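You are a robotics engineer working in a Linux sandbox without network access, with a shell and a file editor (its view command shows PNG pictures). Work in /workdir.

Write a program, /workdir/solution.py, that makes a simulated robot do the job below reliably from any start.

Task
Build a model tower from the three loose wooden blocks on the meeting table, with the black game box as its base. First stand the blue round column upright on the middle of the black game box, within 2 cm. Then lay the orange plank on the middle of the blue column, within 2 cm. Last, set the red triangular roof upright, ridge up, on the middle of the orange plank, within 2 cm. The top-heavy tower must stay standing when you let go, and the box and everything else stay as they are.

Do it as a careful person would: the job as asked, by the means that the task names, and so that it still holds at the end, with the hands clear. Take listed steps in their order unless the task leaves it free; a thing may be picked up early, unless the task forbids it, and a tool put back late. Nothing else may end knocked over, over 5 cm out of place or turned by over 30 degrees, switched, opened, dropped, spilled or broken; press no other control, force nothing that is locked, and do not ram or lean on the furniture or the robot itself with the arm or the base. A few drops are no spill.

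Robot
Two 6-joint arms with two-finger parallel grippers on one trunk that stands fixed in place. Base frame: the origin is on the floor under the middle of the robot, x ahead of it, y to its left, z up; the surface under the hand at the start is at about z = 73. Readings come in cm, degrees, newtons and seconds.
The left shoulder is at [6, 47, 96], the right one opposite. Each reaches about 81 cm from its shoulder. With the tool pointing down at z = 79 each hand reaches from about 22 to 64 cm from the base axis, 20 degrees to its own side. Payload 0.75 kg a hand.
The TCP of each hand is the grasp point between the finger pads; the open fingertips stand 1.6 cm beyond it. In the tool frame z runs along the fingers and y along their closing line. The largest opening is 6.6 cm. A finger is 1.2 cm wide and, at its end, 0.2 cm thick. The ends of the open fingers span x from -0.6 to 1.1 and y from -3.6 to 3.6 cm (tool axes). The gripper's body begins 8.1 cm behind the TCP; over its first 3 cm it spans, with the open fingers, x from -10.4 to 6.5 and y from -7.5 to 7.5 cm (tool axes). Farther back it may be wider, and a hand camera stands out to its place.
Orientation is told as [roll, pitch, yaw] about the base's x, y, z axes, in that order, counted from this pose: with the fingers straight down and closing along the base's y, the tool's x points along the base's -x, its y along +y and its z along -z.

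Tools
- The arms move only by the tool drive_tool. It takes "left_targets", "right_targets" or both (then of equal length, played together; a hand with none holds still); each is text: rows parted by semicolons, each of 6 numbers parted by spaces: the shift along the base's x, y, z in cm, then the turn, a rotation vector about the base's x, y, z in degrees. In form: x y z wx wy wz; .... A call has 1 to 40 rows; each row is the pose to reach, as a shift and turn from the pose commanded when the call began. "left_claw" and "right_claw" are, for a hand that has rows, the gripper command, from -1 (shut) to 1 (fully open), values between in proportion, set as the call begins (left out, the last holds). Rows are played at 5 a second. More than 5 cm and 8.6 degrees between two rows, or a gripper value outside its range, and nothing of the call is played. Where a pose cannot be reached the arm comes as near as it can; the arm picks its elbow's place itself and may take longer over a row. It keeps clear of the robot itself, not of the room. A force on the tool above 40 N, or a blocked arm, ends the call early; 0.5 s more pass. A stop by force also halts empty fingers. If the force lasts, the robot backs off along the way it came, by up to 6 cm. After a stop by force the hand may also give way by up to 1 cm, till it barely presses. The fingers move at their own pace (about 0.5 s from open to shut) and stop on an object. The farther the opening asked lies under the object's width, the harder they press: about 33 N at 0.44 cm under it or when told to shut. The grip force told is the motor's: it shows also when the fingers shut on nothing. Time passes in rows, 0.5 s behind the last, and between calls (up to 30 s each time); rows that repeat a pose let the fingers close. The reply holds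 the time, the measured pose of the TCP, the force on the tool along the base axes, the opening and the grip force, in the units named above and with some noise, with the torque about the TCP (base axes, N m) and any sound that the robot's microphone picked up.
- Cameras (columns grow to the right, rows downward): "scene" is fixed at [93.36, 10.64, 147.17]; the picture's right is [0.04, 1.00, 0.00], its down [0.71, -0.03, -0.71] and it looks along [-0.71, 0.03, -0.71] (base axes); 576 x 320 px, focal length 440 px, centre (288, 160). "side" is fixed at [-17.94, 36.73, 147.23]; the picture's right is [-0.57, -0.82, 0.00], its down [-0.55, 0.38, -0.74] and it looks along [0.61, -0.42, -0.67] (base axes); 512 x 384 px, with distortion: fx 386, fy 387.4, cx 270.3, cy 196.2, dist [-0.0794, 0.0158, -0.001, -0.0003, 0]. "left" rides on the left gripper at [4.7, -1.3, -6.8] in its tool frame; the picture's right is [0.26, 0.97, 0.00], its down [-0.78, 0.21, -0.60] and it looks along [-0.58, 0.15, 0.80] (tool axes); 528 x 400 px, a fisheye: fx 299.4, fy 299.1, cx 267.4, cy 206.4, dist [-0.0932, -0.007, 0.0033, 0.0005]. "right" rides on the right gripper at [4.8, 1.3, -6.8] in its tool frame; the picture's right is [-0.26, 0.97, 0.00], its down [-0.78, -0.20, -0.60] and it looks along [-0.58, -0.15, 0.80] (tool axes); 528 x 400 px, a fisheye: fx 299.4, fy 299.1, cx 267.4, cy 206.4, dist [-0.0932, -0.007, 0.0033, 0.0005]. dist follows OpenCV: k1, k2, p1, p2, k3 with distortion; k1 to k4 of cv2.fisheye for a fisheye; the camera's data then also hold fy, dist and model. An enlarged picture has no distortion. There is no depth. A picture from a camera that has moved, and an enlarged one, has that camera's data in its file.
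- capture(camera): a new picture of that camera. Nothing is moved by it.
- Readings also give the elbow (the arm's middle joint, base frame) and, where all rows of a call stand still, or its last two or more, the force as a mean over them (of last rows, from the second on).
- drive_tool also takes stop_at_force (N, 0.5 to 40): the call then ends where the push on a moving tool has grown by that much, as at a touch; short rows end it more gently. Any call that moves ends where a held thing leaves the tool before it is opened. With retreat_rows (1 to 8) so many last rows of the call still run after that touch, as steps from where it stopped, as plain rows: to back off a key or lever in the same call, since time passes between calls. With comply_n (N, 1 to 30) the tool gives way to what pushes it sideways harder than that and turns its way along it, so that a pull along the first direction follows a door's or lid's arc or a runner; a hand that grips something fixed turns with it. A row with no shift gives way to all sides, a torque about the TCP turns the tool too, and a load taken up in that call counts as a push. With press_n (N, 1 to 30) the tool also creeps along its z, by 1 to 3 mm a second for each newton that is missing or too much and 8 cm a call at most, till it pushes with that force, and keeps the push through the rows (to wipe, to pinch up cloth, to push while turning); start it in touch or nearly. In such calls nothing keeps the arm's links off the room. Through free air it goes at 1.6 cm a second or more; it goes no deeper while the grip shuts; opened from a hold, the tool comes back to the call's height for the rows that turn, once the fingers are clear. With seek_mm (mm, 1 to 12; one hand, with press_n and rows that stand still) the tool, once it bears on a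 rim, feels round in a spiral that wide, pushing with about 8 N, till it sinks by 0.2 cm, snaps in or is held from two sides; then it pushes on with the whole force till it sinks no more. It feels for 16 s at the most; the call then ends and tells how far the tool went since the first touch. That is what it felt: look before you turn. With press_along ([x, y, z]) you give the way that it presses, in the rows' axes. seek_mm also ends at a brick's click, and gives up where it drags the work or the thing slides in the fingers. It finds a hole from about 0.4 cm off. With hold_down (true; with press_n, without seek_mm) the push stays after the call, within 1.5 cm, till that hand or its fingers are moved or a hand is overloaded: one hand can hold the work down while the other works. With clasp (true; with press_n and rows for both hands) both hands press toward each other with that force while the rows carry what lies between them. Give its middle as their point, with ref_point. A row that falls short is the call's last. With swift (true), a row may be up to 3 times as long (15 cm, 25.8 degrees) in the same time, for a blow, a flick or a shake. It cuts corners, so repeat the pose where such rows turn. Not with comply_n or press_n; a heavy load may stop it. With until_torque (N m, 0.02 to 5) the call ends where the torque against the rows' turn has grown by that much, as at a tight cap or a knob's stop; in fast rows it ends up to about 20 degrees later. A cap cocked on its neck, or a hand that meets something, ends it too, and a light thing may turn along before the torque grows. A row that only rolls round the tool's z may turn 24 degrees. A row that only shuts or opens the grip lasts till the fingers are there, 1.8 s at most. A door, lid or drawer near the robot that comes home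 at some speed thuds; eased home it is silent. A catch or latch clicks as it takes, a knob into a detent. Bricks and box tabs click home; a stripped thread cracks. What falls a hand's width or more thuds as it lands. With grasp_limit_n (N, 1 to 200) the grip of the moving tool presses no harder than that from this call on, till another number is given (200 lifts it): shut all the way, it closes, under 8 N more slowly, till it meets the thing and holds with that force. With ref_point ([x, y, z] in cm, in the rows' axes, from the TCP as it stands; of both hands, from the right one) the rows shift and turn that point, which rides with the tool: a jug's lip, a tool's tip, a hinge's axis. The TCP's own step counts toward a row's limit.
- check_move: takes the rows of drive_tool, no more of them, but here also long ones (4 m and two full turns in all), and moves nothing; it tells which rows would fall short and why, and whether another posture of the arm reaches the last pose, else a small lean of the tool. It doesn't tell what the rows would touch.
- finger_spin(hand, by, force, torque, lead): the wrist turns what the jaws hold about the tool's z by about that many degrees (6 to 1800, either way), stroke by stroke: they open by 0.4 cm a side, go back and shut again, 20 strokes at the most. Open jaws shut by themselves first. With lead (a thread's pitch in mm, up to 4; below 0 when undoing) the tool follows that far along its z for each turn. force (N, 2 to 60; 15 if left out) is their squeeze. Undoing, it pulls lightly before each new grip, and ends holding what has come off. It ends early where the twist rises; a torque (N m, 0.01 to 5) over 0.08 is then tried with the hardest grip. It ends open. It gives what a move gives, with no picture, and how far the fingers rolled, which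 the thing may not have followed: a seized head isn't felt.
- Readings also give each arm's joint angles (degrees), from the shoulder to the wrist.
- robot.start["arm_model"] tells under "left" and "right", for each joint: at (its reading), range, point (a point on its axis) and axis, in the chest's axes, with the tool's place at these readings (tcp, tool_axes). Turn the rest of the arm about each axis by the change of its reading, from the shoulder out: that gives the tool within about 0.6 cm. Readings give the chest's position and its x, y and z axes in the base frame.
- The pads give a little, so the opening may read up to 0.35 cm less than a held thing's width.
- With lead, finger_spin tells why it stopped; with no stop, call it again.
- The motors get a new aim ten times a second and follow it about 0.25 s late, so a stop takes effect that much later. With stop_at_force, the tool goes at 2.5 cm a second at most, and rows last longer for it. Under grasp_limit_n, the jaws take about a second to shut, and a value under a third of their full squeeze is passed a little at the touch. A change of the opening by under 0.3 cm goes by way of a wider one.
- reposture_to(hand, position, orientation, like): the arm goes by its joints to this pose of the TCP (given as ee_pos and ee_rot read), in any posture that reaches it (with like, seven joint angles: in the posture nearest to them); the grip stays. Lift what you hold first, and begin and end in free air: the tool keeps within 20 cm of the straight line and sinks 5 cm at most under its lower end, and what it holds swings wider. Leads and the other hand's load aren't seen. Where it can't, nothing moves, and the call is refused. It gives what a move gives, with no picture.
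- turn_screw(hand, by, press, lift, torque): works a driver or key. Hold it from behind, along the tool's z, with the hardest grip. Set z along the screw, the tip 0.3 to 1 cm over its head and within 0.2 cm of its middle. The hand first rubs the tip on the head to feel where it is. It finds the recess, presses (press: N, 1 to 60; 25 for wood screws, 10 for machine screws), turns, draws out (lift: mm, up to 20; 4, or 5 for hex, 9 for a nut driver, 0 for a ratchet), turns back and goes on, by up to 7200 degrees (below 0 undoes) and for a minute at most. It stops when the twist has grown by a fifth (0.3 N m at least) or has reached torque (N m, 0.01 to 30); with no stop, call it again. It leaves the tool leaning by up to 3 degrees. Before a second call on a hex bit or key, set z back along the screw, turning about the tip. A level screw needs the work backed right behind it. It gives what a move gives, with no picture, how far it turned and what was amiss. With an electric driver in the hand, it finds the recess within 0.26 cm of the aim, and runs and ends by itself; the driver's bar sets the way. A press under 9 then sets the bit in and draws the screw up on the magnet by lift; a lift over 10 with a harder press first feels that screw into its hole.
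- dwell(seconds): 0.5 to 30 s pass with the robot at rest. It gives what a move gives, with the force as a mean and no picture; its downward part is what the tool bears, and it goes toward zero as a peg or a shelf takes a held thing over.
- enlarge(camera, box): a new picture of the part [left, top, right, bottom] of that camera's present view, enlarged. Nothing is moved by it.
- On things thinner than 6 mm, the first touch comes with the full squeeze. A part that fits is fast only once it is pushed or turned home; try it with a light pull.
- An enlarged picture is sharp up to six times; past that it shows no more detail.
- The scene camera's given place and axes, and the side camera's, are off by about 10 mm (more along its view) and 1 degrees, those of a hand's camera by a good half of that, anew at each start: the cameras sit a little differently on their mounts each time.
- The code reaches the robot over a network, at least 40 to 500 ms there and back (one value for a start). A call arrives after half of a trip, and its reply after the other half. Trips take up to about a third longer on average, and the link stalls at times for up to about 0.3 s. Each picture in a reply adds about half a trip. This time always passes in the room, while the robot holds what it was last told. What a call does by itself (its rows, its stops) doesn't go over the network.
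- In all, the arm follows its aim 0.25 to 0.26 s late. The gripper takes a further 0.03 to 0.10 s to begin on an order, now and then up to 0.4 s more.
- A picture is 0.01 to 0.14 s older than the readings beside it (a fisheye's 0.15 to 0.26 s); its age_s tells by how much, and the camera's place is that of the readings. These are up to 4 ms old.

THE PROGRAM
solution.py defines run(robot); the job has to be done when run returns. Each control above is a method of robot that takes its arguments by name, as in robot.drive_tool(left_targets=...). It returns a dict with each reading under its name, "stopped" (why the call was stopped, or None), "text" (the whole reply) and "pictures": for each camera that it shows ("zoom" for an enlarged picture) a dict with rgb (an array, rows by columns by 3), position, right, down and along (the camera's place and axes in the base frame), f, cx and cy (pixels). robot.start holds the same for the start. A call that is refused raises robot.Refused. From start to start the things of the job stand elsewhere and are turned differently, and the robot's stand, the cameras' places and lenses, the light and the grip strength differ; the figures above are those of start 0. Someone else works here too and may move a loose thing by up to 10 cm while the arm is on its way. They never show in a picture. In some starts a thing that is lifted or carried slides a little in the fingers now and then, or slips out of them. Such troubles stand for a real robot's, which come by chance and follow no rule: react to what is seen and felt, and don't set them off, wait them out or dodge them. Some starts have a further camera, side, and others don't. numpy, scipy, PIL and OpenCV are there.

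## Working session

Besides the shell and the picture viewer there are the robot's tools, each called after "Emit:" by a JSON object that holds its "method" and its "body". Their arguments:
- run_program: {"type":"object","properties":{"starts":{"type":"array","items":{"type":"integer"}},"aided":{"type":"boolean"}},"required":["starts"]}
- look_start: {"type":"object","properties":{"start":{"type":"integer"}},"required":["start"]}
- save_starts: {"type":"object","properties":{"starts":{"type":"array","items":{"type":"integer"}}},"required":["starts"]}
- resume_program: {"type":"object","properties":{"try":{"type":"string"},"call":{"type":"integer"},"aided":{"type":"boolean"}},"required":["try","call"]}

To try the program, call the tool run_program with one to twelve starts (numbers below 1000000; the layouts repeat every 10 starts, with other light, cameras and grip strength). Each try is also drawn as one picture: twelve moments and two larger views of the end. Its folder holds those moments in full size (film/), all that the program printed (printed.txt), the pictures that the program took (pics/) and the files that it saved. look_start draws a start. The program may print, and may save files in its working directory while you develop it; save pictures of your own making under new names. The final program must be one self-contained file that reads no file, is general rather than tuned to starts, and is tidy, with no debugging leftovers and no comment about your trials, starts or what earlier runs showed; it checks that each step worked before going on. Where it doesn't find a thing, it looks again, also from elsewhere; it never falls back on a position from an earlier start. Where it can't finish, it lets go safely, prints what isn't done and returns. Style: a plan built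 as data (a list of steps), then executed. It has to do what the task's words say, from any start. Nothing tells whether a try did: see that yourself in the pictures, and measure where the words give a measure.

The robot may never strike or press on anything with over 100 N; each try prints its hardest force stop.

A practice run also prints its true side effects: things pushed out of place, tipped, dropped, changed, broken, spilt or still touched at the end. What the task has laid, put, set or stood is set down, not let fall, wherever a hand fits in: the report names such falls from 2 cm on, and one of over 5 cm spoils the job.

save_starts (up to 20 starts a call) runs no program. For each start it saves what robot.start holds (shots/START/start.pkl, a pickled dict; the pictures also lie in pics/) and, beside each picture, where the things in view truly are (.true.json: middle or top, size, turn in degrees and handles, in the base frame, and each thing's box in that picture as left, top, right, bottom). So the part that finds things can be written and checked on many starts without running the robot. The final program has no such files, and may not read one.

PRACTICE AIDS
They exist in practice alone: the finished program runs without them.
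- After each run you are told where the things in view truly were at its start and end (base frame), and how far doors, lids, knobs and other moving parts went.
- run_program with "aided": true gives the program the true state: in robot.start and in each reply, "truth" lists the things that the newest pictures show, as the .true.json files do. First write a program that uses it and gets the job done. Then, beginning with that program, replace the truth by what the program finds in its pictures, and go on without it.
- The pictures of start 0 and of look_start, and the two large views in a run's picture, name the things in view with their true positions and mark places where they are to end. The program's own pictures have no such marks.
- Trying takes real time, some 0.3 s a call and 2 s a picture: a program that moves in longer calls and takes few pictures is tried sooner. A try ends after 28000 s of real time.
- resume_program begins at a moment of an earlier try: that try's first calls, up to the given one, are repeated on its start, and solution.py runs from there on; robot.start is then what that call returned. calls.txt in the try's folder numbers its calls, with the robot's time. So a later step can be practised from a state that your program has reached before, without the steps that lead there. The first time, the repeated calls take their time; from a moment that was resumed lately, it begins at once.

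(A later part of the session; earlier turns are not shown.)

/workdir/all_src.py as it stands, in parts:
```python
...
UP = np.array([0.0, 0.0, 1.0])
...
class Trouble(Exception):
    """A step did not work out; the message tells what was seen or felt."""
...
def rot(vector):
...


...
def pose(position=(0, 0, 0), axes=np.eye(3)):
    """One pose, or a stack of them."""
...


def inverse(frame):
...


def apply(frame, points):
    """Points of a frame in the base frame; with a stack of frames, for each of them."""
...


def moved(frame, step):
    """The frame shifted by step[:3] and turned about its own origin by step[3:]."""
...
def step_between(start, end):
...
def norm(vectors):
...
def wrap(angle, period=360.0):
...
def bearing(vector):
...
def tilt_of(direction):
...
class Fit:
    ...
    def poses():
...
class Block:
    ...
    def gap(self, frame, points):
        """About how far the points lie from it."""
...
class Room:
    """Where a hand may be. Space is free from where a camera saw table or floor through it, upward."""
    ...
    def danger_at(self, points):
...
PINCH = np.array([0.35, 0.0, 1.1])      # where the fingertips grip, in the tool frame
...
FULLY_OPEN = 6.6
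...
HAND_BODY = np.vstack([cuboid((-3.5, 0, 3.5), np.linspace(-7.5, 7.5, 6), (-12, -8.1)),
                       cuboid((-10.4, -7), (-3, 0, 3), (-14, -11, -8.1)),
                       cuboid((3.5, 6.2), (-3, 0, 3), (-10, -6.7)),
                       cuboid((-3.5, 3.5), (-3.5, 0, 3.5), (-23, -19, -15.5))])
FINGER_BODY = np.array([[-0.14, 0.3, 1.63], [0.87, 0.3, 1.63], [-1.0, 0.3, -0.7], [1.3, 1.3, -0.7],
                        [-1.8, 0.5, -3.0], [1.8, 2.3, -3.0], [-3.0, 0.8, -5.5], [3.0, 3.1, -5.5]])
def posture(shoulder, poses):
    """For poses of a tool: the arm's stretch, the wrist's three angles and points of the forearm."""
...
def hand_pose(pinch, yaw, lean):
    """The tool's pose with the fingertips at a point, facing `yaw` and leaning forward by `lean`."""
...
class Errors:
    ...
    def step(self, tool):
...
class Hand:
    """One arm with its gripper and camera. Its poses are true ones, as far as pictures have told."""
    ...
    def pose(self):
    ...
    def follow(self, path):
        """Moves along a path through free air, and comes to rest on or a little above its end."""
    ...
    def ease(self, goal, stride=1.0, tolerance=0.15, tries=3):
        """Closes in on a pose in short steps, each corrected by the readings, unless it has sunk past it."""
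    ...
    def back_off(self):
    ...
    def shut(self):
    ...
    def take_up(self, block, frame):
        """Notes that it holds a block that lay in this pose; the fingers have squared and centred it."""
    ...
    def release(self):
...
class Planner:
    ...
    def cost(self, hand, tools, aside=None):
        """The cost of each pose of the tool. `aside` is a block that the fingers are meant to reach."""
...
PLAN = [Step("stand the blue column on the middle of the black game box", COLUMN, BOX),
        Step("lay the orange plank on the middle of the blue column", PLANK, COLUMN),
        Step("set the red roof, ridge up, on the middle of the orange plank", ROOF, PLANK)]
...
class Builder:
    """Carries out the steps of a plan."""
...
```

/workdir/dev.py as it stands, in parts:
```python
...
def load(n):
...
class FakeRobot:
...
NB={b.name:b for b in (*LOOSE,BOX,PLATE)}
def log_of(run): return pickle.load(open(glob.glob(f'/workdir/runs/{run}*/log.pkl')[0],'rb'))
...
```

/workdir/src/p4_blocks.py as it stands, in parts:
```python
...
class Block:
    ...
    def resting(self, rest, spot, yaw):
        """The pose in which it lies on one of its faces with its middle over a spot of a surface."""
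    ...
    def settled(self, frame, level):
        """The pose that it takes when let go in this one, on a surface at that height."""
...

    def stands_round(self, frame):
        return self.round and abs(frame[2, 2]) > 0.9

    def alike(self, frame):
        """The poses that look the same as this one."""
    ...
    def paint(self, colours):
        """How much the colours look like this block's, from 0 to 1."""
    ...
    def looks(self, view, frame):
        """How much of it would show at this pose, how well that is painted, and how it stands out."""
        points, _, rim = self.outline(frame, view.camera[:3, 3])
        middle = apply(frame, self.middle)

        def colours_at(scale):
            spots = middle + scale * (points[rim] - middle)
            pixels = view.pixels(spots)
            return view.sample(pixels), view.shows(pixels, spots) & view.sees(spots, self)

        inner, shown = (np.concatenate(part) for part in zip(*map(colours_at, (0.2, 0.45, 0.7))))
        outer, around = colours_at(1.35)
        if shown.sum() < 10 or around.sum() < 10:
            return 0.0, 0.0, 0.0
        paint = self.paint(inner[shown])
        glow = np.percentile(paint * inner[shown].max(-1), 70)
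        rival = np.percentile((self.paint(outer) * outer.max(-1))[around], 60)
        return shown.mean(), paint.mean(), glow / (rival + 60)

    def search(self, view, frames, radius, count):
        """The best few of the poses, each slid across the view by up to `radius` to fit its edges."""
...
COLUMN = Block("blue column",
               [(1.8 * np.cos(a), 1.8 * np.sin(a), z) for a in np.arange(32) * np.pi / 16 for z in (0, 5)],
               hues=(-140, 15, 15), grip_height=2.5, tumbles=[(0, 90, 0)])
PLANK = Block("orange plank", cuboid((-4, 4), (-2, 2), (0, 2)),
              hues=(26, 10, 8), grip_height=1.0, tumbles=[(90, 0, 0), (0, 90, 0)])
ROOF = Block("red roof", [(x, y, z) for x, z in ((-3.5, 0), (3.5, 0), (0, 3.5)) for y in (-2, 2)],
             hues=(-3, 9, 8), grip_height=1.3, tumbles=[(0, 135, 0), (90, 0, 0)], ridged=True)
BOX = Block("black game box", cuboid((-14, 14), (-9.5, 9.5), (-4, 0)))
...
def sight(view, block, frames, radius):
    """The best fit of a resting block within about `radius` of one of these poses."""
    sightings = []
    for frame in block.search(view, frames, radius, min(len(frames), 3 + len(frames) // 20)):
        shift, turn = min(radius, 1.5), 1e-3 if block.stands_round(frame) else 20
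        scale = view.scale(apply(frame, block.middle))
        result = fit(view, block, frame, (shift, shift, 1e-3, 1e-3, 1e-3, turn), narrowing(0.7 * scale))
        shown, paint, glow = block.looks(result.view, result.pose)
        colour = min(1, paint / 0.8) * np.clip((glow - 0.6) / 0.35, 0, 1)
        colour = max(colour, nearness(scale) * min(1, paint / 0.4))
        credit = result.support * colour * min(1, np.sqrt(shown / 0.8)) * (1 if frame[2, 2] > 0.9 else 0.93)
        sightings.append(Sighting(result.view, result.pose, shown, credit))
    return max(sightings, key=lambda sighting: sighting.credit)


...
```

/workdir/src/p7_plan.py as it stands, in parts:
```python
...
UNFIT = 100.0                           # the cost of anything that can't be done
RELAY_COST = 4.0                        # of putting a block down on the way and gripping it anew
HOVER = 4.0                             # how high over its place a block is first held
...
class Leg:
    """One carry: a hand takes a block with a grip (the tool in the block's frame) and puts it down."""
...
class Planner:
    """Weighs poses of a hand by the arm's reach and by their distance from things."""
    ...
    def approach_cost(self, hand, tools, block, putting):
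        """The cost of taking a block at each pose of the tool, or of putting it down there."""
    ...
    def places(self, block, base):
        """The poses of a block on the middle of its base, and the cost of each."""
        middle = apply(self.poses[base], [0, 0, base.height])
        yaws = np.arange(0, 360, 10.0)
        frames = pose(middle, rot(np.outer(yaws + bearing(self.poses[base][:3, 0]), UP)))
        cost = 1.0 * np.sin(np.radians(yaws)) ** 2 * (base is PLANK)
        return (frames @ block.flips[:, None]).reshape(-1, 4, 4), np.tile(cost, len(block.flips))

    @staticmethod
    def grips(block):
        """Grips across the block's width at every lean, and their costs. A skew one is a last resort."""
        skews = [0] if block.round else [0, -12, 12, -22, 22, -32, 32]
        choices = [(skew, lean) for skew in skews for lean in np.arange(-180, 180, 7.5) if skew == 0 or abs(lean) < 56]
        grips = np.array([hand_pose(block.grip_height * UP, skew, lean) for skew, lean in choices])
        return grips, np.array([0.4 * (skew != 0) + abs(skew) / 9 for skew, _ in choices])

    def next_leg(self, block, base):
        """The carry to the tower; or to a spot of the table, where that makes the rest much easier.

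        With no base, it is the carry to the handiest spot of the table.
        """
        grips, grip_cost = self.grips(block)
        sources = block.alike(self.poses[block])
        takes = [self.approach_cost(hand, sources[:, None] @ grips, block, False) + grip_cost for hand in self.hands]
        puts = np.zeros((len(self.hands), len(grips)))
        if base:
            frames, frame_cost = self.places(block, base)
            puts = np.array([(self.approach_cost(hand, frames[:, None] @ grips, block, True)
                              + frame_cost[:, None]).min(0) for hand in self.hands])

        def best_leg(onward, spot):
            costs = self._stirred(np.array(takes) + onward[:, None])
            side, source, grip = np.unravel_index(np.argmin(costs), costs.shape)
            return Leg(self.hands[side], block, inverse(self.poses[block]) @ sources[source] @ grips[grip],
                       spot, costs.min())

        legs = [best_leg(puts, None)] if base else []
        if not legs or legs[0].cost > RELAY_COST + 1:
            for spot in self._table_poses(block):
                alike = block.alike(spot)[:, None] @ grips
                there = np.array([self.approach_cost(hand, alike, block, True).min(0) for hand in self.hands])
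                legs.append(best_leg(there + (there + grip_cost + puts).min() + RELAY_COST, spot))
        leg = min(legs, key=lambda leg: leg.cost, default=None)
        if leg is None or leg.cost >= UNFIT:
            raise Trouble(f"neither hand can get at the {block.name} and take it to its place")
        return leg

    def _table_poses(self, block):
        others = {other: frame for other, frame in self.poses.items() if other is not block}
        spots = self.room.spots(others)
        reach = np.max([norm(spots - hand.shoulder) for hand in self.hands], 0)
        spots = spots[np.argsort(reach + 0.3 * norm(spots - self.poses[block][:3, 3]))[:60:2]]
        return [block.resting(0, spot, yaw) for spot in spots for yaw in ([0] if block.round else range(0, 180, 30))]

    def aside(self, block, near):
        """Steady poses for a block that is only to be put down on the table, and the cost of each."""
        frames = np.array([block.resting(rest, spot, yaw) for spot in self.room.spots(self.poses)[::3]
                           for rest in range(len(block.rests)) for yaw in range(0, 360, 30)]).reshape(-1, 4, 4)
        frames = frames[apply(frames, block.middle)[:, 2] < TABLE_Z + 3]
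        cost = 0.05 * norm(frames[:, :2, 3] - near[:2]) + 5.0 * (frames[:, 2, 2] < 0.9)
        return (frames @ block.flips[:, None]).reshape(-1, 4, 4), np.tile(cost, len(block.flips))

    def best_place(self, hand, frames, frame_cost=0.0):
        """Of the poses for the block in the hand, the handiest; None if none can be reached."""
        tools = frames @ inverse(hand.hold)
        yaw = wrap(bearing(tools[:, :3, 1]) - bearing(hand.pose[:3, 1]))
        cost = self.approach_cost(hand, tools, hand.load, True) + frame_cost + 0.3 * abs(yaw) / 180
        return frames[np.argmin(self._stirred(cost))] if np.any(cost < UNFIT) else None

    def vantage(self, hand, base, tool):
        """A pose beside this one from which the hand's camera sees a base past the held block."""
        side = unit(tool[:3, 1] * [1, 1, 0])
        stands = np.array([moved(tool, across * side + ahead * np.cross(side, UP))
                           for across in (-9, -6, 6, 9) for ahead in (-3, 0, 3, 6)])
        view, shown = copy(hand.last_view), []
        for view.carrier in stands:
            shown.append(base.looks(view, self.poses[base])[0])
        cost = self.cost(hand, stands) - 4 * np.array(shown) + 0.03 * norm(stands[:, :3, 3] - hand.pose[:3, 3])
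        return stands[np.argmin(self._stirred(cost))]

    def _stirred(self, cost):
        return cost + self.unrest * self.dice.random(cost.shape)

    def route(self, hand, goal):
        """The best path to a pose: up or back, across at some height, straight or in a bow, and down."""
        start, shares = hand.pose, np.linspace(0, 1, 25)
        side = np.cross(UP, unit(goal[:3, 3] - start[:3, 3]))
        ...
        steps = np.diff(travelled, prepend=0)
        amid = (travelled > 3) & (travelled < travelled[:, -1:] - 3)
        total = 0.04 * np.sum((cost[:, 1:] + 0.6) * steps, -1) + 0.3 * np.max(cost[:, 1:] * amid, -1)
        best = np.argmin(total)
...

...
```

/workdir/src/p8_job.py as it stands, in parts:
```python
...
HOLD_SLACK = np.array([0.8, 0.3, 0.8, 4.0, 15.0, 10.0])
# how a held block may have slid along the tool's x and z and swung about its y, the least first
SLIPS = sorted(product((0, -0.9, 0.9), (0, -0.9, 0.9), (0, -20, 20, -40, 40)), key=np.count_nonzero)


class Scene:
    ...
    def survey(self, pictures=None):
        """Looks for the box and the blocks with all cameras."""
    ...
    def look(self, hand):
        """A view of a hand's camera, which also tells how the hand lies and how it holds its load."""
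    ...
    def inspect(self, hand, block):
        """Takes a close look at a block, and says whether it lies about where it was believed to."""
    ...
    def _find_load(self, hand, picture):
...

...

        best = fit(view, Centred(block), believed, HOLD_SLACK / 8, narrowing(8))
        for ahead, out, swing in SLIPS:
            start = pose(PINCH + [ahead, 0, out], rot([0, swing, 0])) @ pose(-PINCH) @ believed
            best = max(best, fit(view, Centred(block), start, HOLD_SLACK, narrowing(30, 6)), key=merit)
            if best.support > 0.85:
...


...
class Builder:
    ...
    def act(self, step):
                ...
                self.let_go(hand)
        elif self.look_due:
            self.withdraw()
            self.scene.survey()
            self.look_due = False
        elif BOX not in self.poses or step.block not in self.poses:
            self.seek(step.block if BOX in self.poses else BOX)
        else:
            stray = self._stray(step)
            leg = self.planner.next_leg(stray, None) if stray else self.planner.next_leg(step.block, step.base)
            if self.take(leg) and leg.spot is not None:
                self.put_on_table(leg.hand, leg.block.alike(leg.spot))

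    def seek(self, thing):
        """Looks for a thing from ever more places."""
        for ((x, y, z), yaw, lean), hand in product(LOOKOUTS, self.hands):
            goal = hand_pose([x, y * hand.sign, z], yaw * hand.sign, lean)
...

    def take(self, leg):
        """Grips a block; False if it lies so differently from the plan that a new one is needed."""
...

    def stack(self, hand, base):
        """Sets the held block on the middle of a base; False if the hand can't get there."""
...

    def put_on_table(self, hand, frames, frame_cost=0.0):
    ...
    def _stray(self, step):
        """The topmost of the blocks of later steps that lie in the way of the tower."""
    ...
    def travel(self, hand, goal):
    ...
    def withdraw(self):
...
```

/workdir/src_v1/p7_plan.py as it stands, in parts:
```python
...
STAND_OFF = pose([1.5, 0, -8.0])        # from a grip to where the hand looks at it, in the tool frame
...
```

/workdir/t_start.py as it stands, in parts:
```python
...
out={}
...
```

View /workdir/view/a.png

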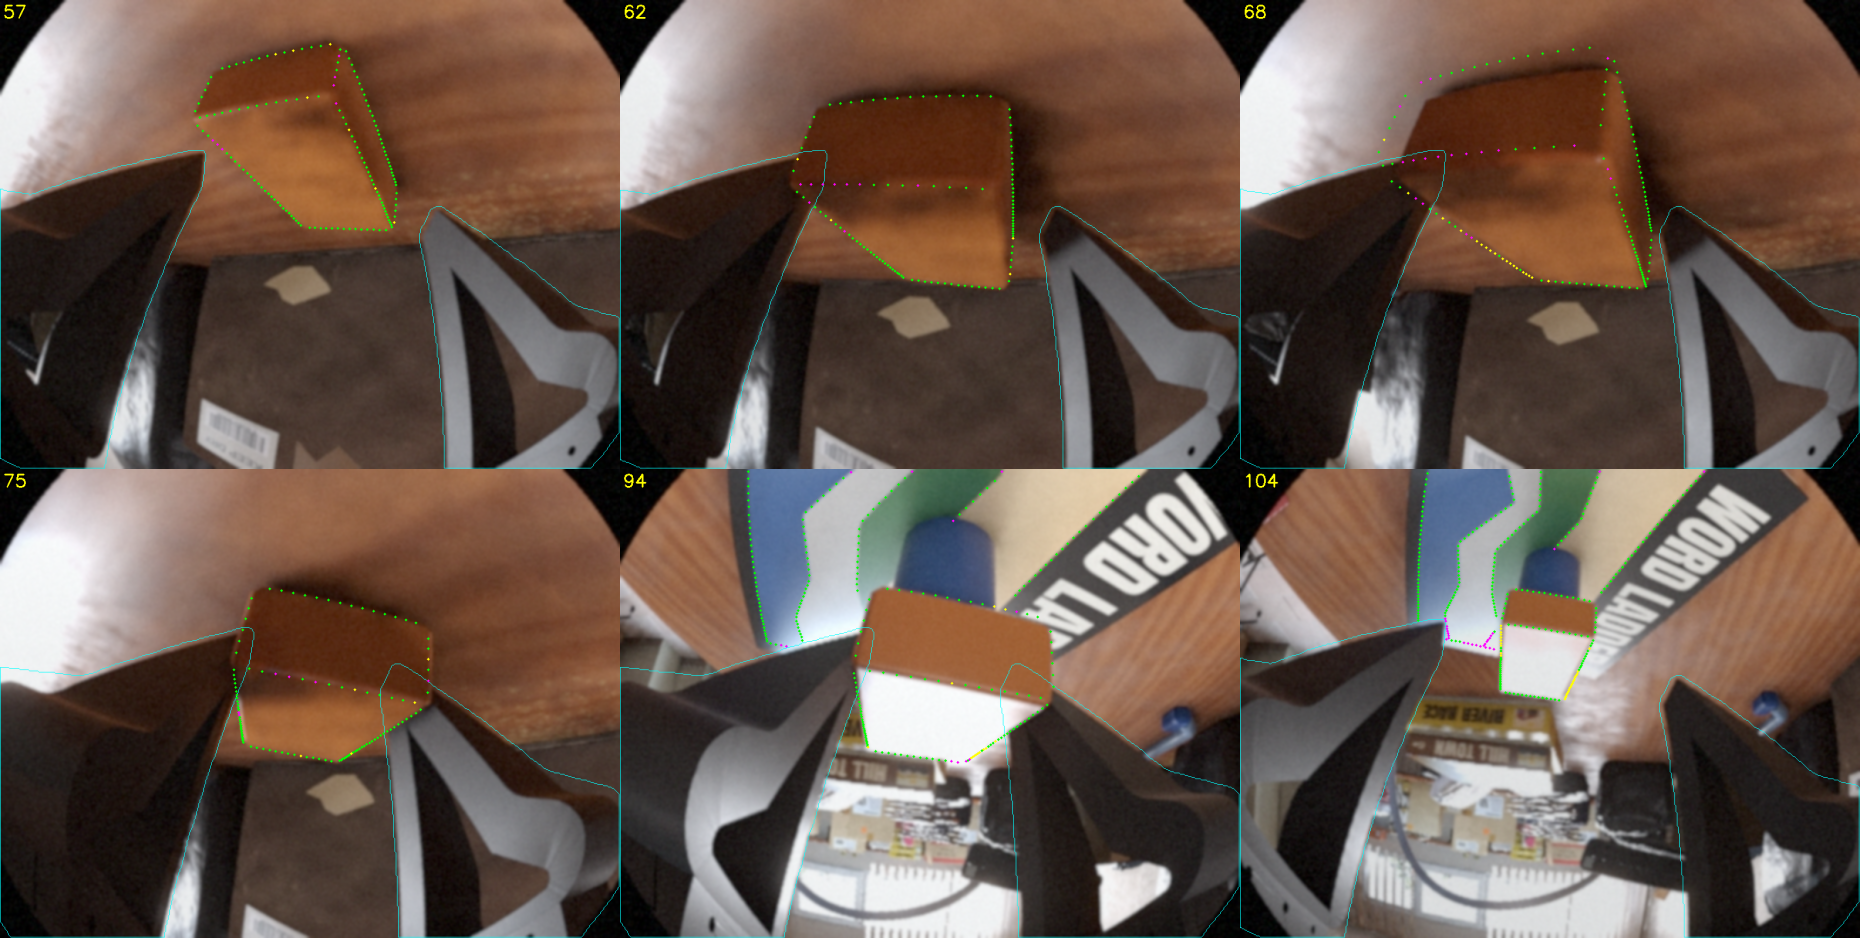

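```bash
cd /workdir && cat > t_route.py <<'E'
from dev import *
run=sys.argv[1]; L=log_of(run); B=Builder(FakeRobot(L[0][1]),PLAN); pl=B.planner
n=0
for e in L:
    if e[0]=='call': n+=1
    if e[0]=='survey': B.poses.clear(); B.poses.update({NB[k]:p for k,p in e[1].items()})
    if e[0]=='look': B.poses.clear(); B.poses.update({NB[k]:p for k,p in e[1]['poses'].items()})
    if e[0]=='route':
        h=B.hands[e[1]=='right']; p=e[2]; c=pl.cost(h,p)
        if c[3:-2].max()<5: continue
        print('call',n,e[1])
        st,an,fa=posture(h.shoulder,p); fing=FINGER_BODY+[0,3.3,0]; fing=apply(p,np.vstack([fing,fing*[1,-1,1]])); body=apply(p,HAND_BODY)
        for i in range(len(p)):
            if c[i]>3: print('  ',i,apply(p[i],PINCH),'c %.1f'%c[i],'st %.1f'%st[i],np.round([a[i] for a in an]),'gapb',{b.name[-5:]:round(float(b.gap(f,body[i]).min()),1) for b,f in B.poses.items() if b.gap(f,body[i]).min()<3.5},'gapf',{b.name[-5:]:round(float(b.gap(f,fing[i]).min()),1) for b,f in B.poses.items() if b.gap(f,fing[i]).min()<1.5},'dang %.2f %.2f %.2f'%(pl.room.danger_at(body[i]).max(),pl.room.danger_at(fing[i]).max(),pl.room.danger_at(fa[i]).max()), body[i][pl.room.danger_at(body[i]).argmax()])
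E
export OMP_NUM_THREADS=1; (python t_route.py 008_start6 > a.txt &  python t_route.py 008_start7 > b.txt; wait); cat a.txt b.txt
```

```text
call 1 left
   0 [ 46.05  34.32 101.24] c 11.5 st 49.3 [ -0.  85. -15.] gapb {} gapf {} dang 0.80 0.00 0.98 [ 56.61  37.05 110.75]
   1 [ 46.05  34.32 101.24] c 11.5 st 49.3 [ -0.  85. -15.] gapb {} gapf {} dang 0.80 0.00 0.98 [ 56.61  37.05 110.75]
   2 [ 46.05  34.32 101.24] c 11.5 st 49.3 [ -0.  85. -15.] gapb {} gapf {} dang 0.80 0.00 0.98 [ 56.61  37.05 110.75]
   3 [ 46.05  34.32 101.24] c 11.5 st 49.3 [ -0.  85. -15.] gapb {} gapf {} dang 0.80 0.00 0.98 [ 56.61  37.05 110.75]
   4 [ 46.05  34.32 101.24] c 11.5 st 49.3 [ -0.  85. -15.] gapb {} gapf {} dang 0.80 0.00 0.98 [ 56.61  37.05 110.75]
   5 [ 46.05  34.32 101.24] c 11.5 st 49.3 [ -0.  85. -15.] gapb {} gapf {} dang 0.80 0.00 0.98 [ 56.61  37.05 110.75]
   6 [ 46.21  33.31 100.93] c 10.0 st 49.1 [  1.  83. -19.] gapb {} gapf {} dang 0.70 0.00 0.99 [ 56.43  36.35 110.71]
   7 [ 46.37  32.33 100.93] c 8.0 st 49.0 [  1.  81. -22.] gapb {} gapf {} dang 0.56 0.00 1.00 [ 56.23  35.68 110.97]
   8 [ 46.52  31.38 100.93] c 6.0 st 49.0 [  2.  80. -26.] gapb {} gapf {} dang 0.39 0.00 1.00 [ 56.01  35.01 111.23]
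   9 [ 46.67  30.47 100.93] c 4.5 st 49.0 [  3.  79. -29.] gapb {} gapf {} dang 0.25 0.00 1.00 [ 55.77  34.37 111.48]
   10 [ 46.81  29.6  100.93] c 3.6 st 49.0 [  5.  78. -32.] gapb {} gapf {} dang 0.14 0.00 1.00 [ 55.51  33.73 111.72]
   11 [ 46.94  28.75 100.93] c 3.4 st 49.0 [  6.  77. -36.] gapb {} gapf {} dang 0.11 0.00 0.99 [ 38.89  31.26 124.  ]
   12 [ 47.06  27.94 100.93] c 3.5 st 49.1 [  7.  76. -39.] gapb {} gapf {} dang 0.14 0.00 0.97 [ 39.95  34.36 113.02]
   13 [ 47.16  27.15 100.93] c 3.5 st 49.2 [  9.  75. -43.] gapb {} gapf {} dang 0.16 0.01 0.93 [ 39.56  33.29 112.86]
   14 [ 47.26  26.4  100.93] c 3.0 st 49.2 [ 11.  74. -47.] gapb {} gapf {} dang 0.15 0.01 0.85 [ 39.17  32.22 112.7 ]
call 104 left
   27 [ 25.27  26.81 100.32] c 3.4 st 37.2 [-0. 78.  8.] gapb {} gapf {} dang 0.43 0.14 0.01 [ 29.13  34.23 113.28]
   28 [ 25.13  28.4  100.66] c 7.3 st 37.0 [-0. 80. 11.] gapb {} gapf {} dang 0.71 0.41 0.03 [ 29.23  35.55 113.69]
   29 [ 25.  30. 101.] c 10.4 st 36.7 [ 0. 83. 13.] gapb {} gapf {} dang 0.90 0.73 0.12 [ 29.34  36.88 114.1 ]
   30 [ 25.  30. 101.] c 10.4 st 36.7 [ 0. 83. 13.] gapb {} gapf {} dang 0.90 0.73 0.12 [ 29.34  36.88 114.1 ]
   31 [ 25.  30. 101.] c 10.4 st 36.7 [ 0. 83. 13.] gapb {} gapf {} dang 0.90 0.73 0.12 [ 29.34  36.88 114.1 ]
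   32 [ 25.  30. 101.] c 10.4 st 36.7 [ 0. 83. 13.] gapb {} gapf {} dang 0.90 0.73 0.12 [ 29.34  36.88 114.1 ]
call 0 right
   0 [28.21  3.87 91.8 ] c 103.4 st 58.8 [-1. 94. 66.] gapb {} gapf {} dang 0.00 0.00 0.00 [ 32.07  -3.21 105.12]
   1 [28.21  3.87 91.8 ] c 103.4 st 58.8 [-1. 94. 66.] gapb {} gapf {} dang 0.00 0.00 0.00 [ 32.07  -3.21 105.12]
   2 [28.21  3.87 91.8 ] c 103.4 st 58.8 [-1. 94. 66.] gapb {} gapf {} dang 0.00 0.00 0.00 [ 32.07  -3.21 105.12]
   3 [28.11  3.63 91.8 ] c 103.1 st 58.5 [-1. 94. 66.] gapb {} gapf {} dang 0.00 0.00 0.00 [ 31.97  -3.45 105.12]
call 1 left
   0 [ 39.83  39.68 102.44] c 7.6 st 44.1 [  1.  84. -13.] gapb {} gapf {} dang 0.61 0.01 0.73 [ 50.31  42.52 112.  ]
   1 [ 39.83  39.68 102.44] c 7.6 st 44.1 [  1.  84. -13.] gapb {} gapf {} dang 0.61 0.01 0.73 [ 50.31  42.52 112.  ]
   2 [ 39.83  39.68 102.44] c 7.6 st 44.1 [  1.  84. -13.] gapb {} gapf {} dang 0.61 0.01 0.73 [ 50.31  42.52 112.  ]
   3 [ 39.83  39.68 102.44] c 7.6 st 44.1 [  1.  84. -13.] gapb {} gapf {} dang 0.61 0.01 0.73 [ 50.31  42.52 112.  ]
   4 [ 39.83  39.68 102.44] c 7.6 st 44.1 [  1.  84. -13.] gapb {} gapf {} dang 0.61 0.01 0.73 [ 50.31  42.52 112.  ]
   5 [ 39.83  39.68 102.44] c 7.6 st 44.1 [  1.  84. -13.] gapb {} gapf {} dang 0.61 0.01 0.73 [ 50.31  42.52 112.  ]
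call 140 left
   0 [21.38 -2.61 74.1 ] c 103.2 st 50.3 [-37.  56. 108.] gapb {'plate': 0.7} gapf {'plate': 0.5} dang 0.00 0.00 0.00 [20.01  5.45 87.36]
   1 [21.38 -2.61 74.1 ] c 103.2 st 50.3 [-37.  56. 108.] gapb {'plate': 0.7} gapf {'plate': 0.5} dang 0.00 0.00 0.00 [20.01  5.45 87.36]
   2 [21.38 -2.61 74.1 ] c 103.2 st 50.3 [-37.  56. 108.] gapb {'plate': 0.7} gapf {'plate': 0.5} dang 0.00 0.00 0.00 [20.01  5.45 87.36]
   3 [21.38 -2.61 74.1 ] c 103.2 st 50.3 [-37.  56. 108.] gapb {'plate': 0.7} gapf {'plate': 0.5} dang 0.00 0.00 0.00 [20.01  5.45 87.36]
   4 [21.38 -2.61 74.1 ] c 103.2 st 50.3 [-37.  56. 108.] gapb {'plate': 0.7} gapf {'plate': 0.5} dang 0.00 0.00 0.00 [20.01  5.45 87.36]
   5 [21.38 -2.61 74.1 ] c 103.2 st 50.3 [-37.  56. 108.] gapb {'plate': 0.7} gapf {'plate': 0.5} dang 0.00 0.00 0.00 [20.01  5.45 87.36]
```

```bash
cd /workdir && cp -r src src_v2 && python - <<'E'
import re
def sub(f,a,b):
    s=open(f).read(); assert s.count(a)==1,(f,a,s.count(a)); open(f,'w').write(s.replace(a,b))
J='src/p8_job.py'; P='src/p7_plan.py'; K='src/p4_blocks.py'
# held block: slides go along gravity
sub(J,'''# how a held block may have slid along the tool's x and z and swung about its y, the least first
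SLIPS = sorted(product((0, -0.9, 0.9), (0, -0.9, 0.9), (0, -20, 20, -40, 40)), key=np.count_nonzero)
''','''# how a held block may have slid ahead and down, and swung between the fingers; the plainest first
SLIPS = sorted(product((0, -0.9, 0.9), (0, 0.9, 1.8, 2.7, -0.9), (0, -20, 20, -40, 40)), key=np.count_nonzero)
''')
sub(J,'''        for ahead, out, swing in SLIPS:
            start = pose(PINCH + [ahead, 0, out], rot([0, swing, 0])) @ pose(-PINCH) @ believed
''','''        down = -hand.pose[2, :3] * [1, 0, 1]
        for ahead, drop, swing in SLIPS:
            slide = ahead * np.cross([0, 1, 0], down) + drop * down
            start = pose(PINCH + slide, rot([0, swing, 0])) @ pose(-PINCH) @ believed
''')
# sight: a single believed pose is also fitted as it is
sub(K,'''    sightings = []
    for frame in block.search(view, frames, radius, min(len(frames), 3 + len(frames) // 20)):
''','''    sightings = []
    starts = block.search(view, frames, radius, 3 + len(frames) // 20)
    for frame in starts + frames * (len(frames) == 1):
''')
sub(K,'''        """How much of it would show at this pose, how well that is painted, and how it stands out."""''',
'''        """At this pose: how much of it would show, is painted, is in glare, and how it stands out."""''')
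sub(K,'''            return 0.0, 0.0, 0.0
''','''            return 0.0, 0.0, 0.0, 0.0
''')
sub(K,'''        return shown.mean(), paint.mean(), glow / (rival + 60)''','''        return shown.mean(), paint.mean(), np.mean(inner[shown].min(-1) > 190), glow / (rival + 60)''')
sub(K,'''        shown, paint, glow = block.looks(result.view, result.pose)''','''        shown, paint, glare, glow = block.looks(result.view, result.pose)''')
sub(K,'''min(1, paint / 0.4))''','''min(1, paint / (0.4 - 0.3 * glare)))''')
# route: an unfit start may be left
sub(P,'''        amid = (travelled > 3) & (travelled < travelled[:, -1:] - 3)
''','''        set_out = np.logical_or.accumulate(cost[:, 1:] < UNFIT, -1) & (travelled > 3) | (travelled > 10)
        amid = set_out & (travelled < travelled[:, -1:] - 3)
''')
E
cat t_plan.py | head -50; cat t_load.py; cat t_start.py
```

```text
from dev import *
import time
class FakeRobot:
    def __init__(s,st): s.start=st
rooms={**pickle.load(open('rooms0.pkl','rb')),**pickle.load(open('rooms20.pkl','rb'))}
NB={b.name:b for b in (*LOOSE,BOX,PLATE)}
def desc(h,t):
    st,an,_=posture(h.shoulder,t); yaw=bearing(t[:3,1])-90; lean=np.degrees(np.arcsin(t[:3,2]@rot([0,0,yaw])[:,0]))
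    return f'yaw {wrap(yaw):.0f} lean {lean:.0f} d {st:.1f} q {np.round(an)}'
for n in map(int,sys.argv[1:]):
    s,T=load(n); R=Room(); R.free,R.taken,R.wood,R.danger,P=rooms[n]; P={NB[k]:v for k,v in P.items()}
    hands=[Hand(FakeRobot(s),h) for h in('left','right')]
    pl=Planner(hands,P,R); print('start',n)
    for h in hands: h.reading=hand_pose([25,38*h.sign,101],-55*h.sign,0)
    for b,base in((COLUMN,BOX),(PLANK,COLUMN),(ROOF,PLANK)):
        for i in range(3):
            t=time.time()
            try: leg=pl.next_leg(b,base)
            except Trouble as e: print('   TROUBLE',e); P[b]=pl.places(b,base)[0][0]; break
            h=leg.hand; tool=P[b]@leg.grip; t1=time.time()-t
            skew=wrap(bearing(leg.grip[:3,1])-90,180) if not b.round else 0
            r=pl.route(h,tool@STAND_OFF); c1=pl.last_route; h.reading=moved(tool,3*UP); h.load=b; h.hold=inverse(leg.grip); del P[b]
            f=pl.best_place(h,*pl.places(b,base)) if leg.spot is None else pl.best_place(h,b.alike(leg.spot))
            put=f@leg.grip
            r2=pl.route(h,moved(put,HOVER*UP)); c2=pl.last_route
            print(f'  {b.name[-6:]} {h.side[0]} cost {leg.cost:.1f} skew {skew:.0f} take: {desc(h,tool)} | put: {desc(h,put)}',
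                  '' if leg.spot is None else f'RELAY {leg.spot[:2,3]}', f'rel {wrap(bearing(f[:3,0])-bearing(P[base][:3,0]),180):.0f}' if b is ROOF else '',
                  f'| routes {c1[0].max():.1f} {c2[0].max():.1f} z {apply(r2,PINCH)[:,2].max():.0f} t {t1:.1f} {time.time()-t:.1f}',flush=True)
            P[b]=pose(apply(f,b.middle)-b.middle[2]*UP,rot([0,0,bearing(f[:3,0])])); h.load=None; h.reading=put@STAND_OFF
            if leg.spot is None: break
from dev import *
for run in sys.argv[1:]:
    print(run); prev=None
    for L in looks_of(run):
        st=L['st']
        if not st['load']: prev=None; continue
        block=NB[st['load']]; view=View(L['pic'],np.eye(4),mount=st['mount']); Fingers(st['opening']).cover(view)
        hold=st['hold'] if prev is None else prev
        def d(r):
            s=step_between(hold@pose(block.middle),r.pose); 
            if block.round: s[3:]-=hold[:3,2]*(s[3:]@hold[:3,2])
            return f'{r.support:.2f} ({r.found:.0f}) {s[:3].round(1)} {s[3:].round()}'
        t=fit(view,Centred(block),hold@pose(block.middle),HOLD_SLACK/8,narrowing(8)); o=[]
        for ahead,out,swing in sorted(product((0,-.9,.9),(0,-.9,.9),(0,-20,20,-40,40)),key=np.count_nonzero):
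            start=pose(PINCH+[ahead,0,out],rot([0,swing,0]))@pose(-PINCH)@hold
            o.append(fit(view,Centred(block),start@pose(block.middle),HOLD_SLACK,narrowing(30,6)))
        far=[r for r in o if norm(r.pose[:3,3]-t.pose[:3,3])>.4 or tilt_of(r.pose[:3,:3].T@t.pose[:3,2])>6]
        print(L['call'],block.name[-6:],'tight',d(t),'| wide',d(o[0]),'| far',d(max(far,key=lambda r:r.support)) if far else '')
        prev=(o[0] if o[0].support>t.support+.04 else t).pose@pose(-block.middle)
from dev import *
out={}
for n in map(int,sys.argv[1:]):
    s,T=load(n); t=time.time(); b=Builder(FakeRobot(s),PLAN); P=b.poses; R=b.scene.room
    msg=f'{n} lid {step_between(true_lid(T),P[BOX])[[0,1,5]]}' if 'game box' in T else ''
    for k,bl in BL.items():
        f=P.get(bl); msg+=f' | {k[4:]} '+('NONE' if f is None else '?' if k not in T else f'{step_between(true_block(T[k]),f)[:2]} {tilt_of(f[:3,2]):.0f}')
    print(msg,'| cams',{k:round(float(np.trace(d[:3,:3])**.5),2) for k,(c,d) in b.scene.cameras.items()},'rolls',np.array([h.errors.values[5] for h in b.hands]),round(time.time()-t),flush=True)
    out[n]=(R.free,R.taken,R.wood,R.danger,{k.name:p for k,p in P.items()})
pickle.dump(out,open(f'rooms{sys.argv[1]}.pkl','wb'))
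```

```bash
cd /workdir && python - <<'E'
def sub(f,a,b):
    s=open(f).read(); assert s.count(a)==1,(f,a,s.count(a)); open(f,'w').write(s.replace(a,b))
def between(f,a,b,new):
    s=open(f).read(); i=s.index(a); j=s.index(b,i); open(f,'w').write(s[:i]+new+s[j:])
J='src/p8_job.py'; P='src/p7_plan.py'; K='src/p4_blocks.py'
between(P,'''    @staticmethod
    def grips(block):''','''    def aside(self''','''    @staticmethod
    def grips(block):
        """Grips across the block's width at every lean, and their costs; skew and off-centre ones cost more."""
        choices = [(along, skew, lean) for along in ([0, 2] if block is PLANK else [0])
                   for skew in ([0] if block.round else [0, -12, 12, -22, 22, -32, 32])
                   for lean in np.arange(-180, 180, 7.5) if skew == 0 or abs(lean) < 56]
        grips = [hand_pose([along, 0, block.grip_height], skew, lean) for along, skew, lean in choices]
        costs = [0.8 * along + 0.4 * (skew != 0) + abs(skew) / 9 for along, skew, _ in choices]
        return np.array(grips), np.array(costs)

    def next_leg(self, block, base):
        """The carry to the tower; or to a spot of the table, where that makes the rest much easier.

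        With no base, it is the carry to the handiest spot of the table.
        """
        grips, grip_cost = self.grips(block)
        takes = self._costs(block, block.alike(self.poses[block]), grips, False) + grip_cost
        legs, puts = [], np.zeros((len(self.hands), len(grips)))
        if base:
            frames, frame_cost = self.places(block, base)
            puts = (self._costs(block, frames, grips, True) + frame_cost[:, None]).min(1)
            legs.append(self._leg(block, grips, takes + puts[:, None]))
        if not legs or legs[0].cost > RELAY_COST + 1:
            for spot, tilts in self._table_poses(block):
                level = self._costs(block, block.alike(spot), grips, True).min(1)
                onward = (level + grip_cost + puts).min() + RELAY_COST
                legs.append(self._leg(block, grips, takes + level[:, None] + onward, spot))
                for tilt in tilts:
                    tilted = block.tilted(spot, tilt)
                    there = self._costs(block, block.alike(tilted), grips, True).min(1) + abs(tilt) / 10
                    legs.append(self._leg(block, grips, takes + there[:, None] + onward, tilted))
        return self._fittest(legs, block)

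    def nudge(self, block):
        """Where an open finger stands ready to push a block that lies on its side over onto its foot."""
        beside = pose([0, 1.2, block.height + 0.8 - FULLY_OPEN / 2], rot([-90, 0, 0]))
        grips = beside @ [hand_pose(np.zeros(3), yaw, lean) for yaw in (0, 180) for lean in range(-45, 46, 15)]
        costs = self._costs(block, block.alike(self.poses[block]), grips, False)
        return self._fittest([self._leg(block, grips, costs)], block)

    def _costs(self, block, frames, grips, putting):
        """The costs by hand, pose of the block and grip."""
        return np.array([self.approach_cost(hand, frames[:, None] @ grips, block, putting) for hand in self.hands])

    def _leg(self, block, grips, costs, spot=None):
        costs = self._stirred(costs)
        side, source, grip = np.unravel_index(np.argmin(costs), costs.shape)
        return Leg(self.hands[side], block, block.alike(np.eye(4))[source] @ grips[grip], spot, costs.min())

    @staticmethod
    def _fittest(legs, block):
        if not any(leg.cost < UNFIT for leg in legs):
            raise Trouble(f"neither hand can get at the {block.name} and take it to its place")
        return min(legs, key=lambda leg: leg.cost)

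    def _table_poses(self, block):
        """Poses to put a block down in on the way, each with the tilts from which it may settle into it.

        A tumbled block may have to be turned farther than a wrist allows in one go.
        """
        frame = self.poses[block]
        spots = self.room.spots({other: there for other, there in self.poses.items() if other is not block})
        reach = np.max([norm(spots - hand.shoulder) for hand in self.hands], 0)
        spots = spots[np.argsort(reach + 0.3 * norm(spots - frame[:3, 3]))[:60]]
        yaws = range(0, 180, 30)
        if abs(frame[2, 2]) > 0.9:
            return [(block.resting(0, spot, yaw), []) for spot in spots[::2] for yaw in yaws[:1 if block.round else 6]]
        tilts = [] if block.round else [-45, -25, 25, 45]
        return [(block.resting(rest, spot, yaw), [] if rest else tilts)
                for spot in spots[::6] for rest in (0, 1) for yaw in yaws]

''')
sub(K,'''    def stands_round(self, frame):''','''    def tilted(self, frame, angle):
        """This pose tipped about the block's y, with an edge left at the level of its foot."""
        tipped = frame @ pose(axes=rot([0, angle, 0]))
        return moved(tipped, (frame[2, 3] - apply(tipped, self.corners)[:, 2].min()) * UP)

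    def on_side(self, frame):
        """Whether its width stands upright, so that no fingers can span it."""
        return not self.round and abs(frame[2, 1]) > 0.9

    def stands_round(self, frame):''')
sub(K,"tumbles=[(90, 0, 0), (0, 90, 0)]","tumbles=[(0, 90, 0), (90, 0, 0)]")
between(J,'''        elif self.look_due:
            self.withdraw()''','''    def seek(self''','''        elif self.look_due:
            self.look_round()
        elif BOX not in self.poses or step.block not in self.poses:
            self.seek(step.block if BOX in self.poses else BOX)
        elif stray := self._stray(step):
            self.fetch(stray, None)
        else:
            self.fetch(step.block, step.base)

    def look_round(self):
        self.withdraw()
        self.scene.survey()
        self.look_due = False

''')
between(J,'''    def take(self, leg):''','''    def stack(self''','''    def fetch(self, block, base):
        """Takes a block up for its base, or brings it into a pose from which that can be done."""
        if block.on_side(self.poses[block]):
            leg = self.planner.nudge(block)
            if self.reach(leg):
                self.tip_over(leg.hand, block)
        else:
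            leg = self.planner.next_leg(block, base)
            if self.reach(leg):
                self.grip(leg.hand, block)
                if leg.spot is not None:
                    self.put_on_table(leg.hand, block.alike(leg.spot))

    def reach(self, leg):
        """Brings the open fingers round a block; False if it lies so differently that a new plan is needed."""
        hand, block = leg.hand, leg.block
        planned = self.poses[block]
        self.travel(hand, planned @ leg.grip @ STAND_OFF)
        for turn, height in enumerate((3.0, 0.0, 0.0, 0.0)):
            found = self.scene.inspect(hand, block)
            change = step_between(planned, self.poses[block])
            if not found or norm(change[:3]) > 2.5 or norm(change[3:]) > 15:
                if turn:
                    hand.back_off()
                if found:
                    return False
                self.scene.decoys[block].append(self.poses[block])
                raise Trouble(f"the {block.name} is not where it was seen")
            goal = moved(self.poses[block] @ leg.grip, height * UP)
            if not height and norm(apply(goal, PINCH) - apply(hand.pose, PINCH)) < 0.35:
                break
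            hand.ease(goal)
        return True

    def grip(self, hand, block):
        """Shuts the fingers on a block, and checks by their opening and by a look that they hold it."""
        hand.shut()
        if not block.width - 0.7 < hand.opening < 6.2:
            hand.release()
            hand.back_off()
            raise Trouble(f"the fingers did not close on the {block.name}")
        hand.take_up(block, self.poses.pop(block))
        self.setbacks = 0
        self.scene.look(hand)

    def tip_over(self, hand, block):
        """Pushes the top of a block with the finger that is next to it, till it settles on its foot."""
        frame = self.poses.pop(block)
        beyond = apply(inverse(frame) @ hand.pose, PINCH)[2] - block.height / 2
        hand.follow(np.array([hand.pose, moved(hand.pose, 4.0 * np.sign(beyond) * frame[:3, 2] + 1.5 * UP)]))
        hand.back_off()
        self.look_round()
        if block in self.poses and block.on_side(self.poses[block]):
            raise Trouble(f"the {block.name} did not tip over")

''')
E
./mk.sh
cat > t_plan.py <<'E'
from dev import *
rooms={**pickle.load(open('rooms0.pkl','rb')),**pickle.load(open('rooms20.pkl','rb'))}
def desc(h,t):
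    st,an,_=posture(h.shoulder,t); yaw=bearing(t[:3,1])-90; lean=np.degrees(np.arcsin(t[:3,2]@rot([0,0,yaw])[:,0]))
    return f'yaw {wrap(yaw):.0f} lean {lean:.0f} d {st:.1f} q {np.round(an)}'
def setup(n):
    s,T=load(n); R=Room(); R.free,R.taken,R.wood,R.danger,P=rooms[n]; P={NB[k]:v for k,v in P.items()}
    hands=[Hand(FakeRobot(s),h) for h in('left','right')]
    for h in hands: h.reading=hand_pose([25,38*h.sign,101],-55*h.sign,0)
    return Planner(hands,P,R),P
def build(pl,P,b,base,quiet=False):
    out=[]
    for i in range(4):
        t=time.time()
        try:
            if b.on_side(P[b]):
                leg=pl.nudge(b); out.append(f'nudge {leg.cost:.1f}'); P[b]=b.resting(0,[*P[b][:2,3],73],bearing(P[b][:3,0])); continue
            leg=pl.next_leg(b,base)
            h=leg.hand; tool=P[b]@leg.grip; t1=time.time()-t
            skew=wrap(bearing(leg.grip[:3,1])-90,180) if not b.round else 0
            r=pl.route(h,tool@STAND_OFF); h.reading=tool; h.load=b; h.hold=inverse(leg.grip); del P[b]
            f=pl.best_place(h,*pl.places(b,base)) if leg.spot is None else pl.best_place(h,b.alike(leg.spot))
            put=f@leg.grip
            r2=pl.route(h,moved(put,HOVER*UP))
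        except Trouble as e:
            out.append('TROUBLE '+str(e)[:20]); P[b]=pl.places(b,base)[0][0]
            for h in pl.hands: h.load=None
            if not quiet: print(out)
            break
        out.append(f'{h.side[0]} {leg.cost:.1f}'+('' if leg.spot is None else f' relay tilt {tilt_of(leg.spot[:3,2]):.0f}')+f' t{t1:.0f}')
        if not quiet: print(f'  {b.name[-6:]} {h.side[0]} cost {leg.cost:.1f} skew {skew:.0f} along {abs(apply(leg.grip,PINCH)[0]):.0f} take: {desc(h,tool)} | put: {desc(h,put)}',
              '' if leg.spot is None else f'RELAY {leg.spot[:2,3]}', f'rel {wrap(bearing(f[:3,0])-bearing(P[base][:3,0]),180):.0f}' if b is ROOF else '',
              f'| z {apply(r2,PINCH)[:,2].max():.0f} t {t1:.1f} {time.time()-t:.1f}',flush=True)
        P[b]=b.settled(f,apply(f,b.corners)[:,2].min()); h.load=None; h.reading=put@STAND_OFF
        if leg.spot is None: break
    return out
if __name__=='__main__':
  for n in map(int,sys.argv[1:]):
    pl,P=setup(n); print('start',n)
    for b,base in((COLUMN,BOX),(PLANK,COLUMN),(ROOF,PLANK)): build(pl,P,b,base)
E
export OMP_NUM_THREADS=1; python -c "
import pickle
print(list(pickle.load(open('rooms0.pkl','rb'))),list(pickle.load(open('rooms20.pkl','rb'))))"
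(python t_plan.py 0 1 2 3 4 > a.txt 2>&1 &  python t_plan.py 5 6 7 8 9 > b.txt 2>&1; wait); cat a.txt b.txt
```

```text
1747 solution.py
[0, 1, 2, 3, 4, 5, 6, 7, 8, 9] [20, 21, 22, 23, 24, 25, 26, 27, 28, 29]
start 0
  column l cost 0.2 skew 0 along 0 take: yaw 10 lean 22 d 38.2 q [ 38.  29. -84.] | put: yaw -22 lean 22 d 53.2 q [ 16.  47. -41.]   | z 83 t 0.1 1.0
   plank l cost 1.5 skew 0 along 0 take: yaw 44 lean 15 d 51.9 q [ 18.  57. -92.] | put: yaw -52 lean 15 d 55.2 q [-1. 58.  3.]   | z 87 t 0.6 1.4
  d roof r cost 3.4 skew 0 along 0 take: yaw 44 lean -22 d 48.0 q [ 6. 72. 11.] | put: yaw -102 lean -22 d 54.6 q [ 14.  54. 144.]  rel -50 | z 89 t 0.3 1.0
start 1
  column r cost 1.1 skew 0 along 0 take: yaw 30 lean 37 d 55.4 q [-34.  34.  55.] | put: yaw 15 lean 38 d 51.6 q [-39.  32.  61.]   | z 83 t 0.1 0.9
   plank l cost 4.4 skew 0 along 2 take: yaw 44 lean 38 d 53.5 q [  42.   64. -112.] | put: yaw -45 lean 38 d 55.7 q [ 5. 34. -7.]   | z 87 t 0.3 1.2
  d roof r cost 3.8 skew 0 along 0 take: yaw 46 lean -22 d 46.6 q [ 5. 70.  9.] | put: yaw -155 lean -23 d 55.2 q [  -9.   54. -157.]  rel 70 | z 89 t 0.1 0.9
start 2
  column r cost 3.6 skew 0 along 0 take: yaw 50 lean 37 d 56.5 q [ 3. 28. -5.] | put: yaw 73 lean 38 d 46.1 q [ 52.  32. -84.]   | z 83 t 0.1 0.9
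   plank l cost 10.0 skew -12 along 0 take: yaw 34 lean 23 d 56.8 q [ 24.  64. -86.] | put: yaw -102 lean 22 d 46.4 q [-30.  36.  73.] RELAY [33.  3.]  | z 80 t 7.1 8.0
   plank r cost 0.9 skew 0 along 0 take: yaw 90 lean 15 d 52.4 q [ 11.  46. -38.] | put: yaw 83 lean 15 d 52.9 q [ 13.  59. -54.]   | z 87 t 0.5 1.3
  d roof r cost 0.9 skew 0 along 0 take: yaw 46 lean -15 d 44.2 q [ 2. 60.  6.] | put: yaw -97 lean -15 d 52.8 q [ 13.  62. 126.]  rel 0 | z 89 t 0.2 1.0
start 3
  column l cost 0.7 skew 0 along 0 take: yaw 50 lean 30 d 37.1 q [  48.   42. -122.] | put: yaw -40 lean 30 d 54.6 q [  6.  37. -10.]   | z 84 t 0.1 0.8
   plank l cost 5.3 skew -22 along 0 take: yaw 24 lean 30 d 54.5 q [ 34.  50. -80.] | put: yaw -42 lean 30 d 54.8 q [ 3. 40. -6.]   | z 87 t 6.8 7.7
  d roof l cost 2.3 skew 0 along 0 take: yaw -135 lean 37 d 55.8 q [-43.  59.  97.] | put: yaw -30 lean 37 d 53.1 q [ 21.  34. -33.]  rel -10 | z 89 t 0.2 1.0
start 4
  column r cost 1.3 skew 0 along 0 take: yaw 40 lean 38 d 54.8 q [-22.  26.  33.] | put: yaw 103 lean 38 d 41.2 q [  51.   51. -118.]   | z 83 t 0.2 1.0
   plank r cost 1.9 skew 0 along 0 take: yaw 1 lean 38 d 54.3 q [-35.  28.  54.] | put: yaw -17 lean 38 d 38.9 q [-54.  45. 108.]   | z 87 t 0.9 1.8
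  d roof r cost 1.6 skew 0 along 0 take: yaw 180 lean 23 d 37.1 q [  21.   52. -149.] | put: yaw -17 lean 22 d 41.6 q [-27.  48.  80.]  rel 0 | z 89 t 0.4 1.3
start 5
  column l cost 0.0 skew 0 along 0 take: yaw -0 lean -0 d 43.6 q [ -0.  47. -35.] | put: yaw -2 lean 0 d 51.1 q [  0.  63. -52.]   | z 83 t 0.2 1.1
   plank l cost 1.5 skew 0 along 0 take: yaw 46 lean 15 d 55.6 q [ 17.  64. -89.] | put: yaw -12 lean 15 d 47.6 q [ 14.  51. -54.]   | z 87 t 1.0 1.9
  d roof r cost 3.4 skew 0 along 0 take: yaw 45 lean -22 d 43.2 q [ 4. 65.  7.] | put: yaw -162 lean -23 d 55.5 q [ -19.   61. -124.]  rel 30 | z 89 t 0.4 1.2
start 6
  column l cost 1.7 skew 0 along 0 take: yaw 40 lean 38 d 47.9 q [  48.   55. -115.] | put: yaw -46 lean 38 d 56.1 q [ 4. 31. -6.]   | z 84 t 0.1 0.9
   plank l cost 7.5 skew -32 along 0 take: yaw 11 lean 38 d 55.6 q [ 42.  41. -73.] | put: yaw -48 lean 38 d 56.2 q [ 1. 35. -1.]   | z 87 t 3.2 4.1
  d roof r cost 1.9 skew 0 along 0 take: yaw 45 lean -30 d 47.7 q [ 2. 78.  3.] | put: yaw -166 lean -30 d 54.0 q [ -22.   48. -134.]  rel 30 | z 89 t 0.1 0.9
start 7
  column l cost 0.6 skew 0 along 0 take: yaw -90 lean -30 d 51.1 q [27. 73. 48.] | put: yaw 174 lean -30 d 53.4 q [ 29.  45. 118.]   | z 83 t 0.1 0.9
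   plank l cost 1.4 skew 0 along 0 take: yaw 46 lean 22 d 36.0 q [  41.   34. -112.] | put: yaw -36 lean 22 d 54.3 q [  4.  48. -10.]   | z 87 t 0.4 1.2
  d roof l cost 5.0 skew -12 along 0 take: yaw -149 lean 30 d 50.3 q [-37.  57. 109.] | put: yaw -48 lean 30 d 52.0 q [-5. 38.  9.]  rel 0 | z 89 t 4.0 4.8
start 8
  column r cost 1.5 skew 0 along 0 take: yaw 60 lean 30 d 55.4 q [  7.  35. -13.] | put: yaw 72 lean 30 d 42.5 q [ 41.  30. -74.]   | z 83 t 0.1 0.9
   plank r cost 6.2 skew 12 along 0 take: yaw 11 lean 37 d 57.3 q [-23.  32.  36.] | put: yaw 4 lean 37 d 41.1 q [-55.  32.  88.]   | z 87 t 7.3 8.3
  d roof r cost 1.6 skew 0 along 0 take: yaw 179 lean 23 d 35.2 q [  22.   50. -149.] | put: yaw -8 lean 22 d 46.5 q [-24.  50.  67.]  rel 0 | z 89 t 0.3 1.2
start 9
  column l cost 1.1 skew 0 along 0 take: yaw 50 lean 38 d 39.9 q [  47.   55. -135.] | put: yaw -44 lean 37 d 54.3 q [ 21.  29. -32.]   | z 83 t 0.2 1.0
   plank l cost 4.5 skew 0 along 0 take: yaw 46 lean 30 d 52.5 q [  34.   63. -112.] | put: yaw -54 lean 30 d 56.4 q [ 3. 44. -6.]   | z 87 t 0.8 1.6
  d roof r cost 0.6 skew 0 along 0 take: yaw 46 lean -15 d 35.2 q [-4. 48. -8.] | put: yaw -54 lean -15 d 52.4 q [16. 70. 89.]  rel 0 | z 89 t 0.3 1.2
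```

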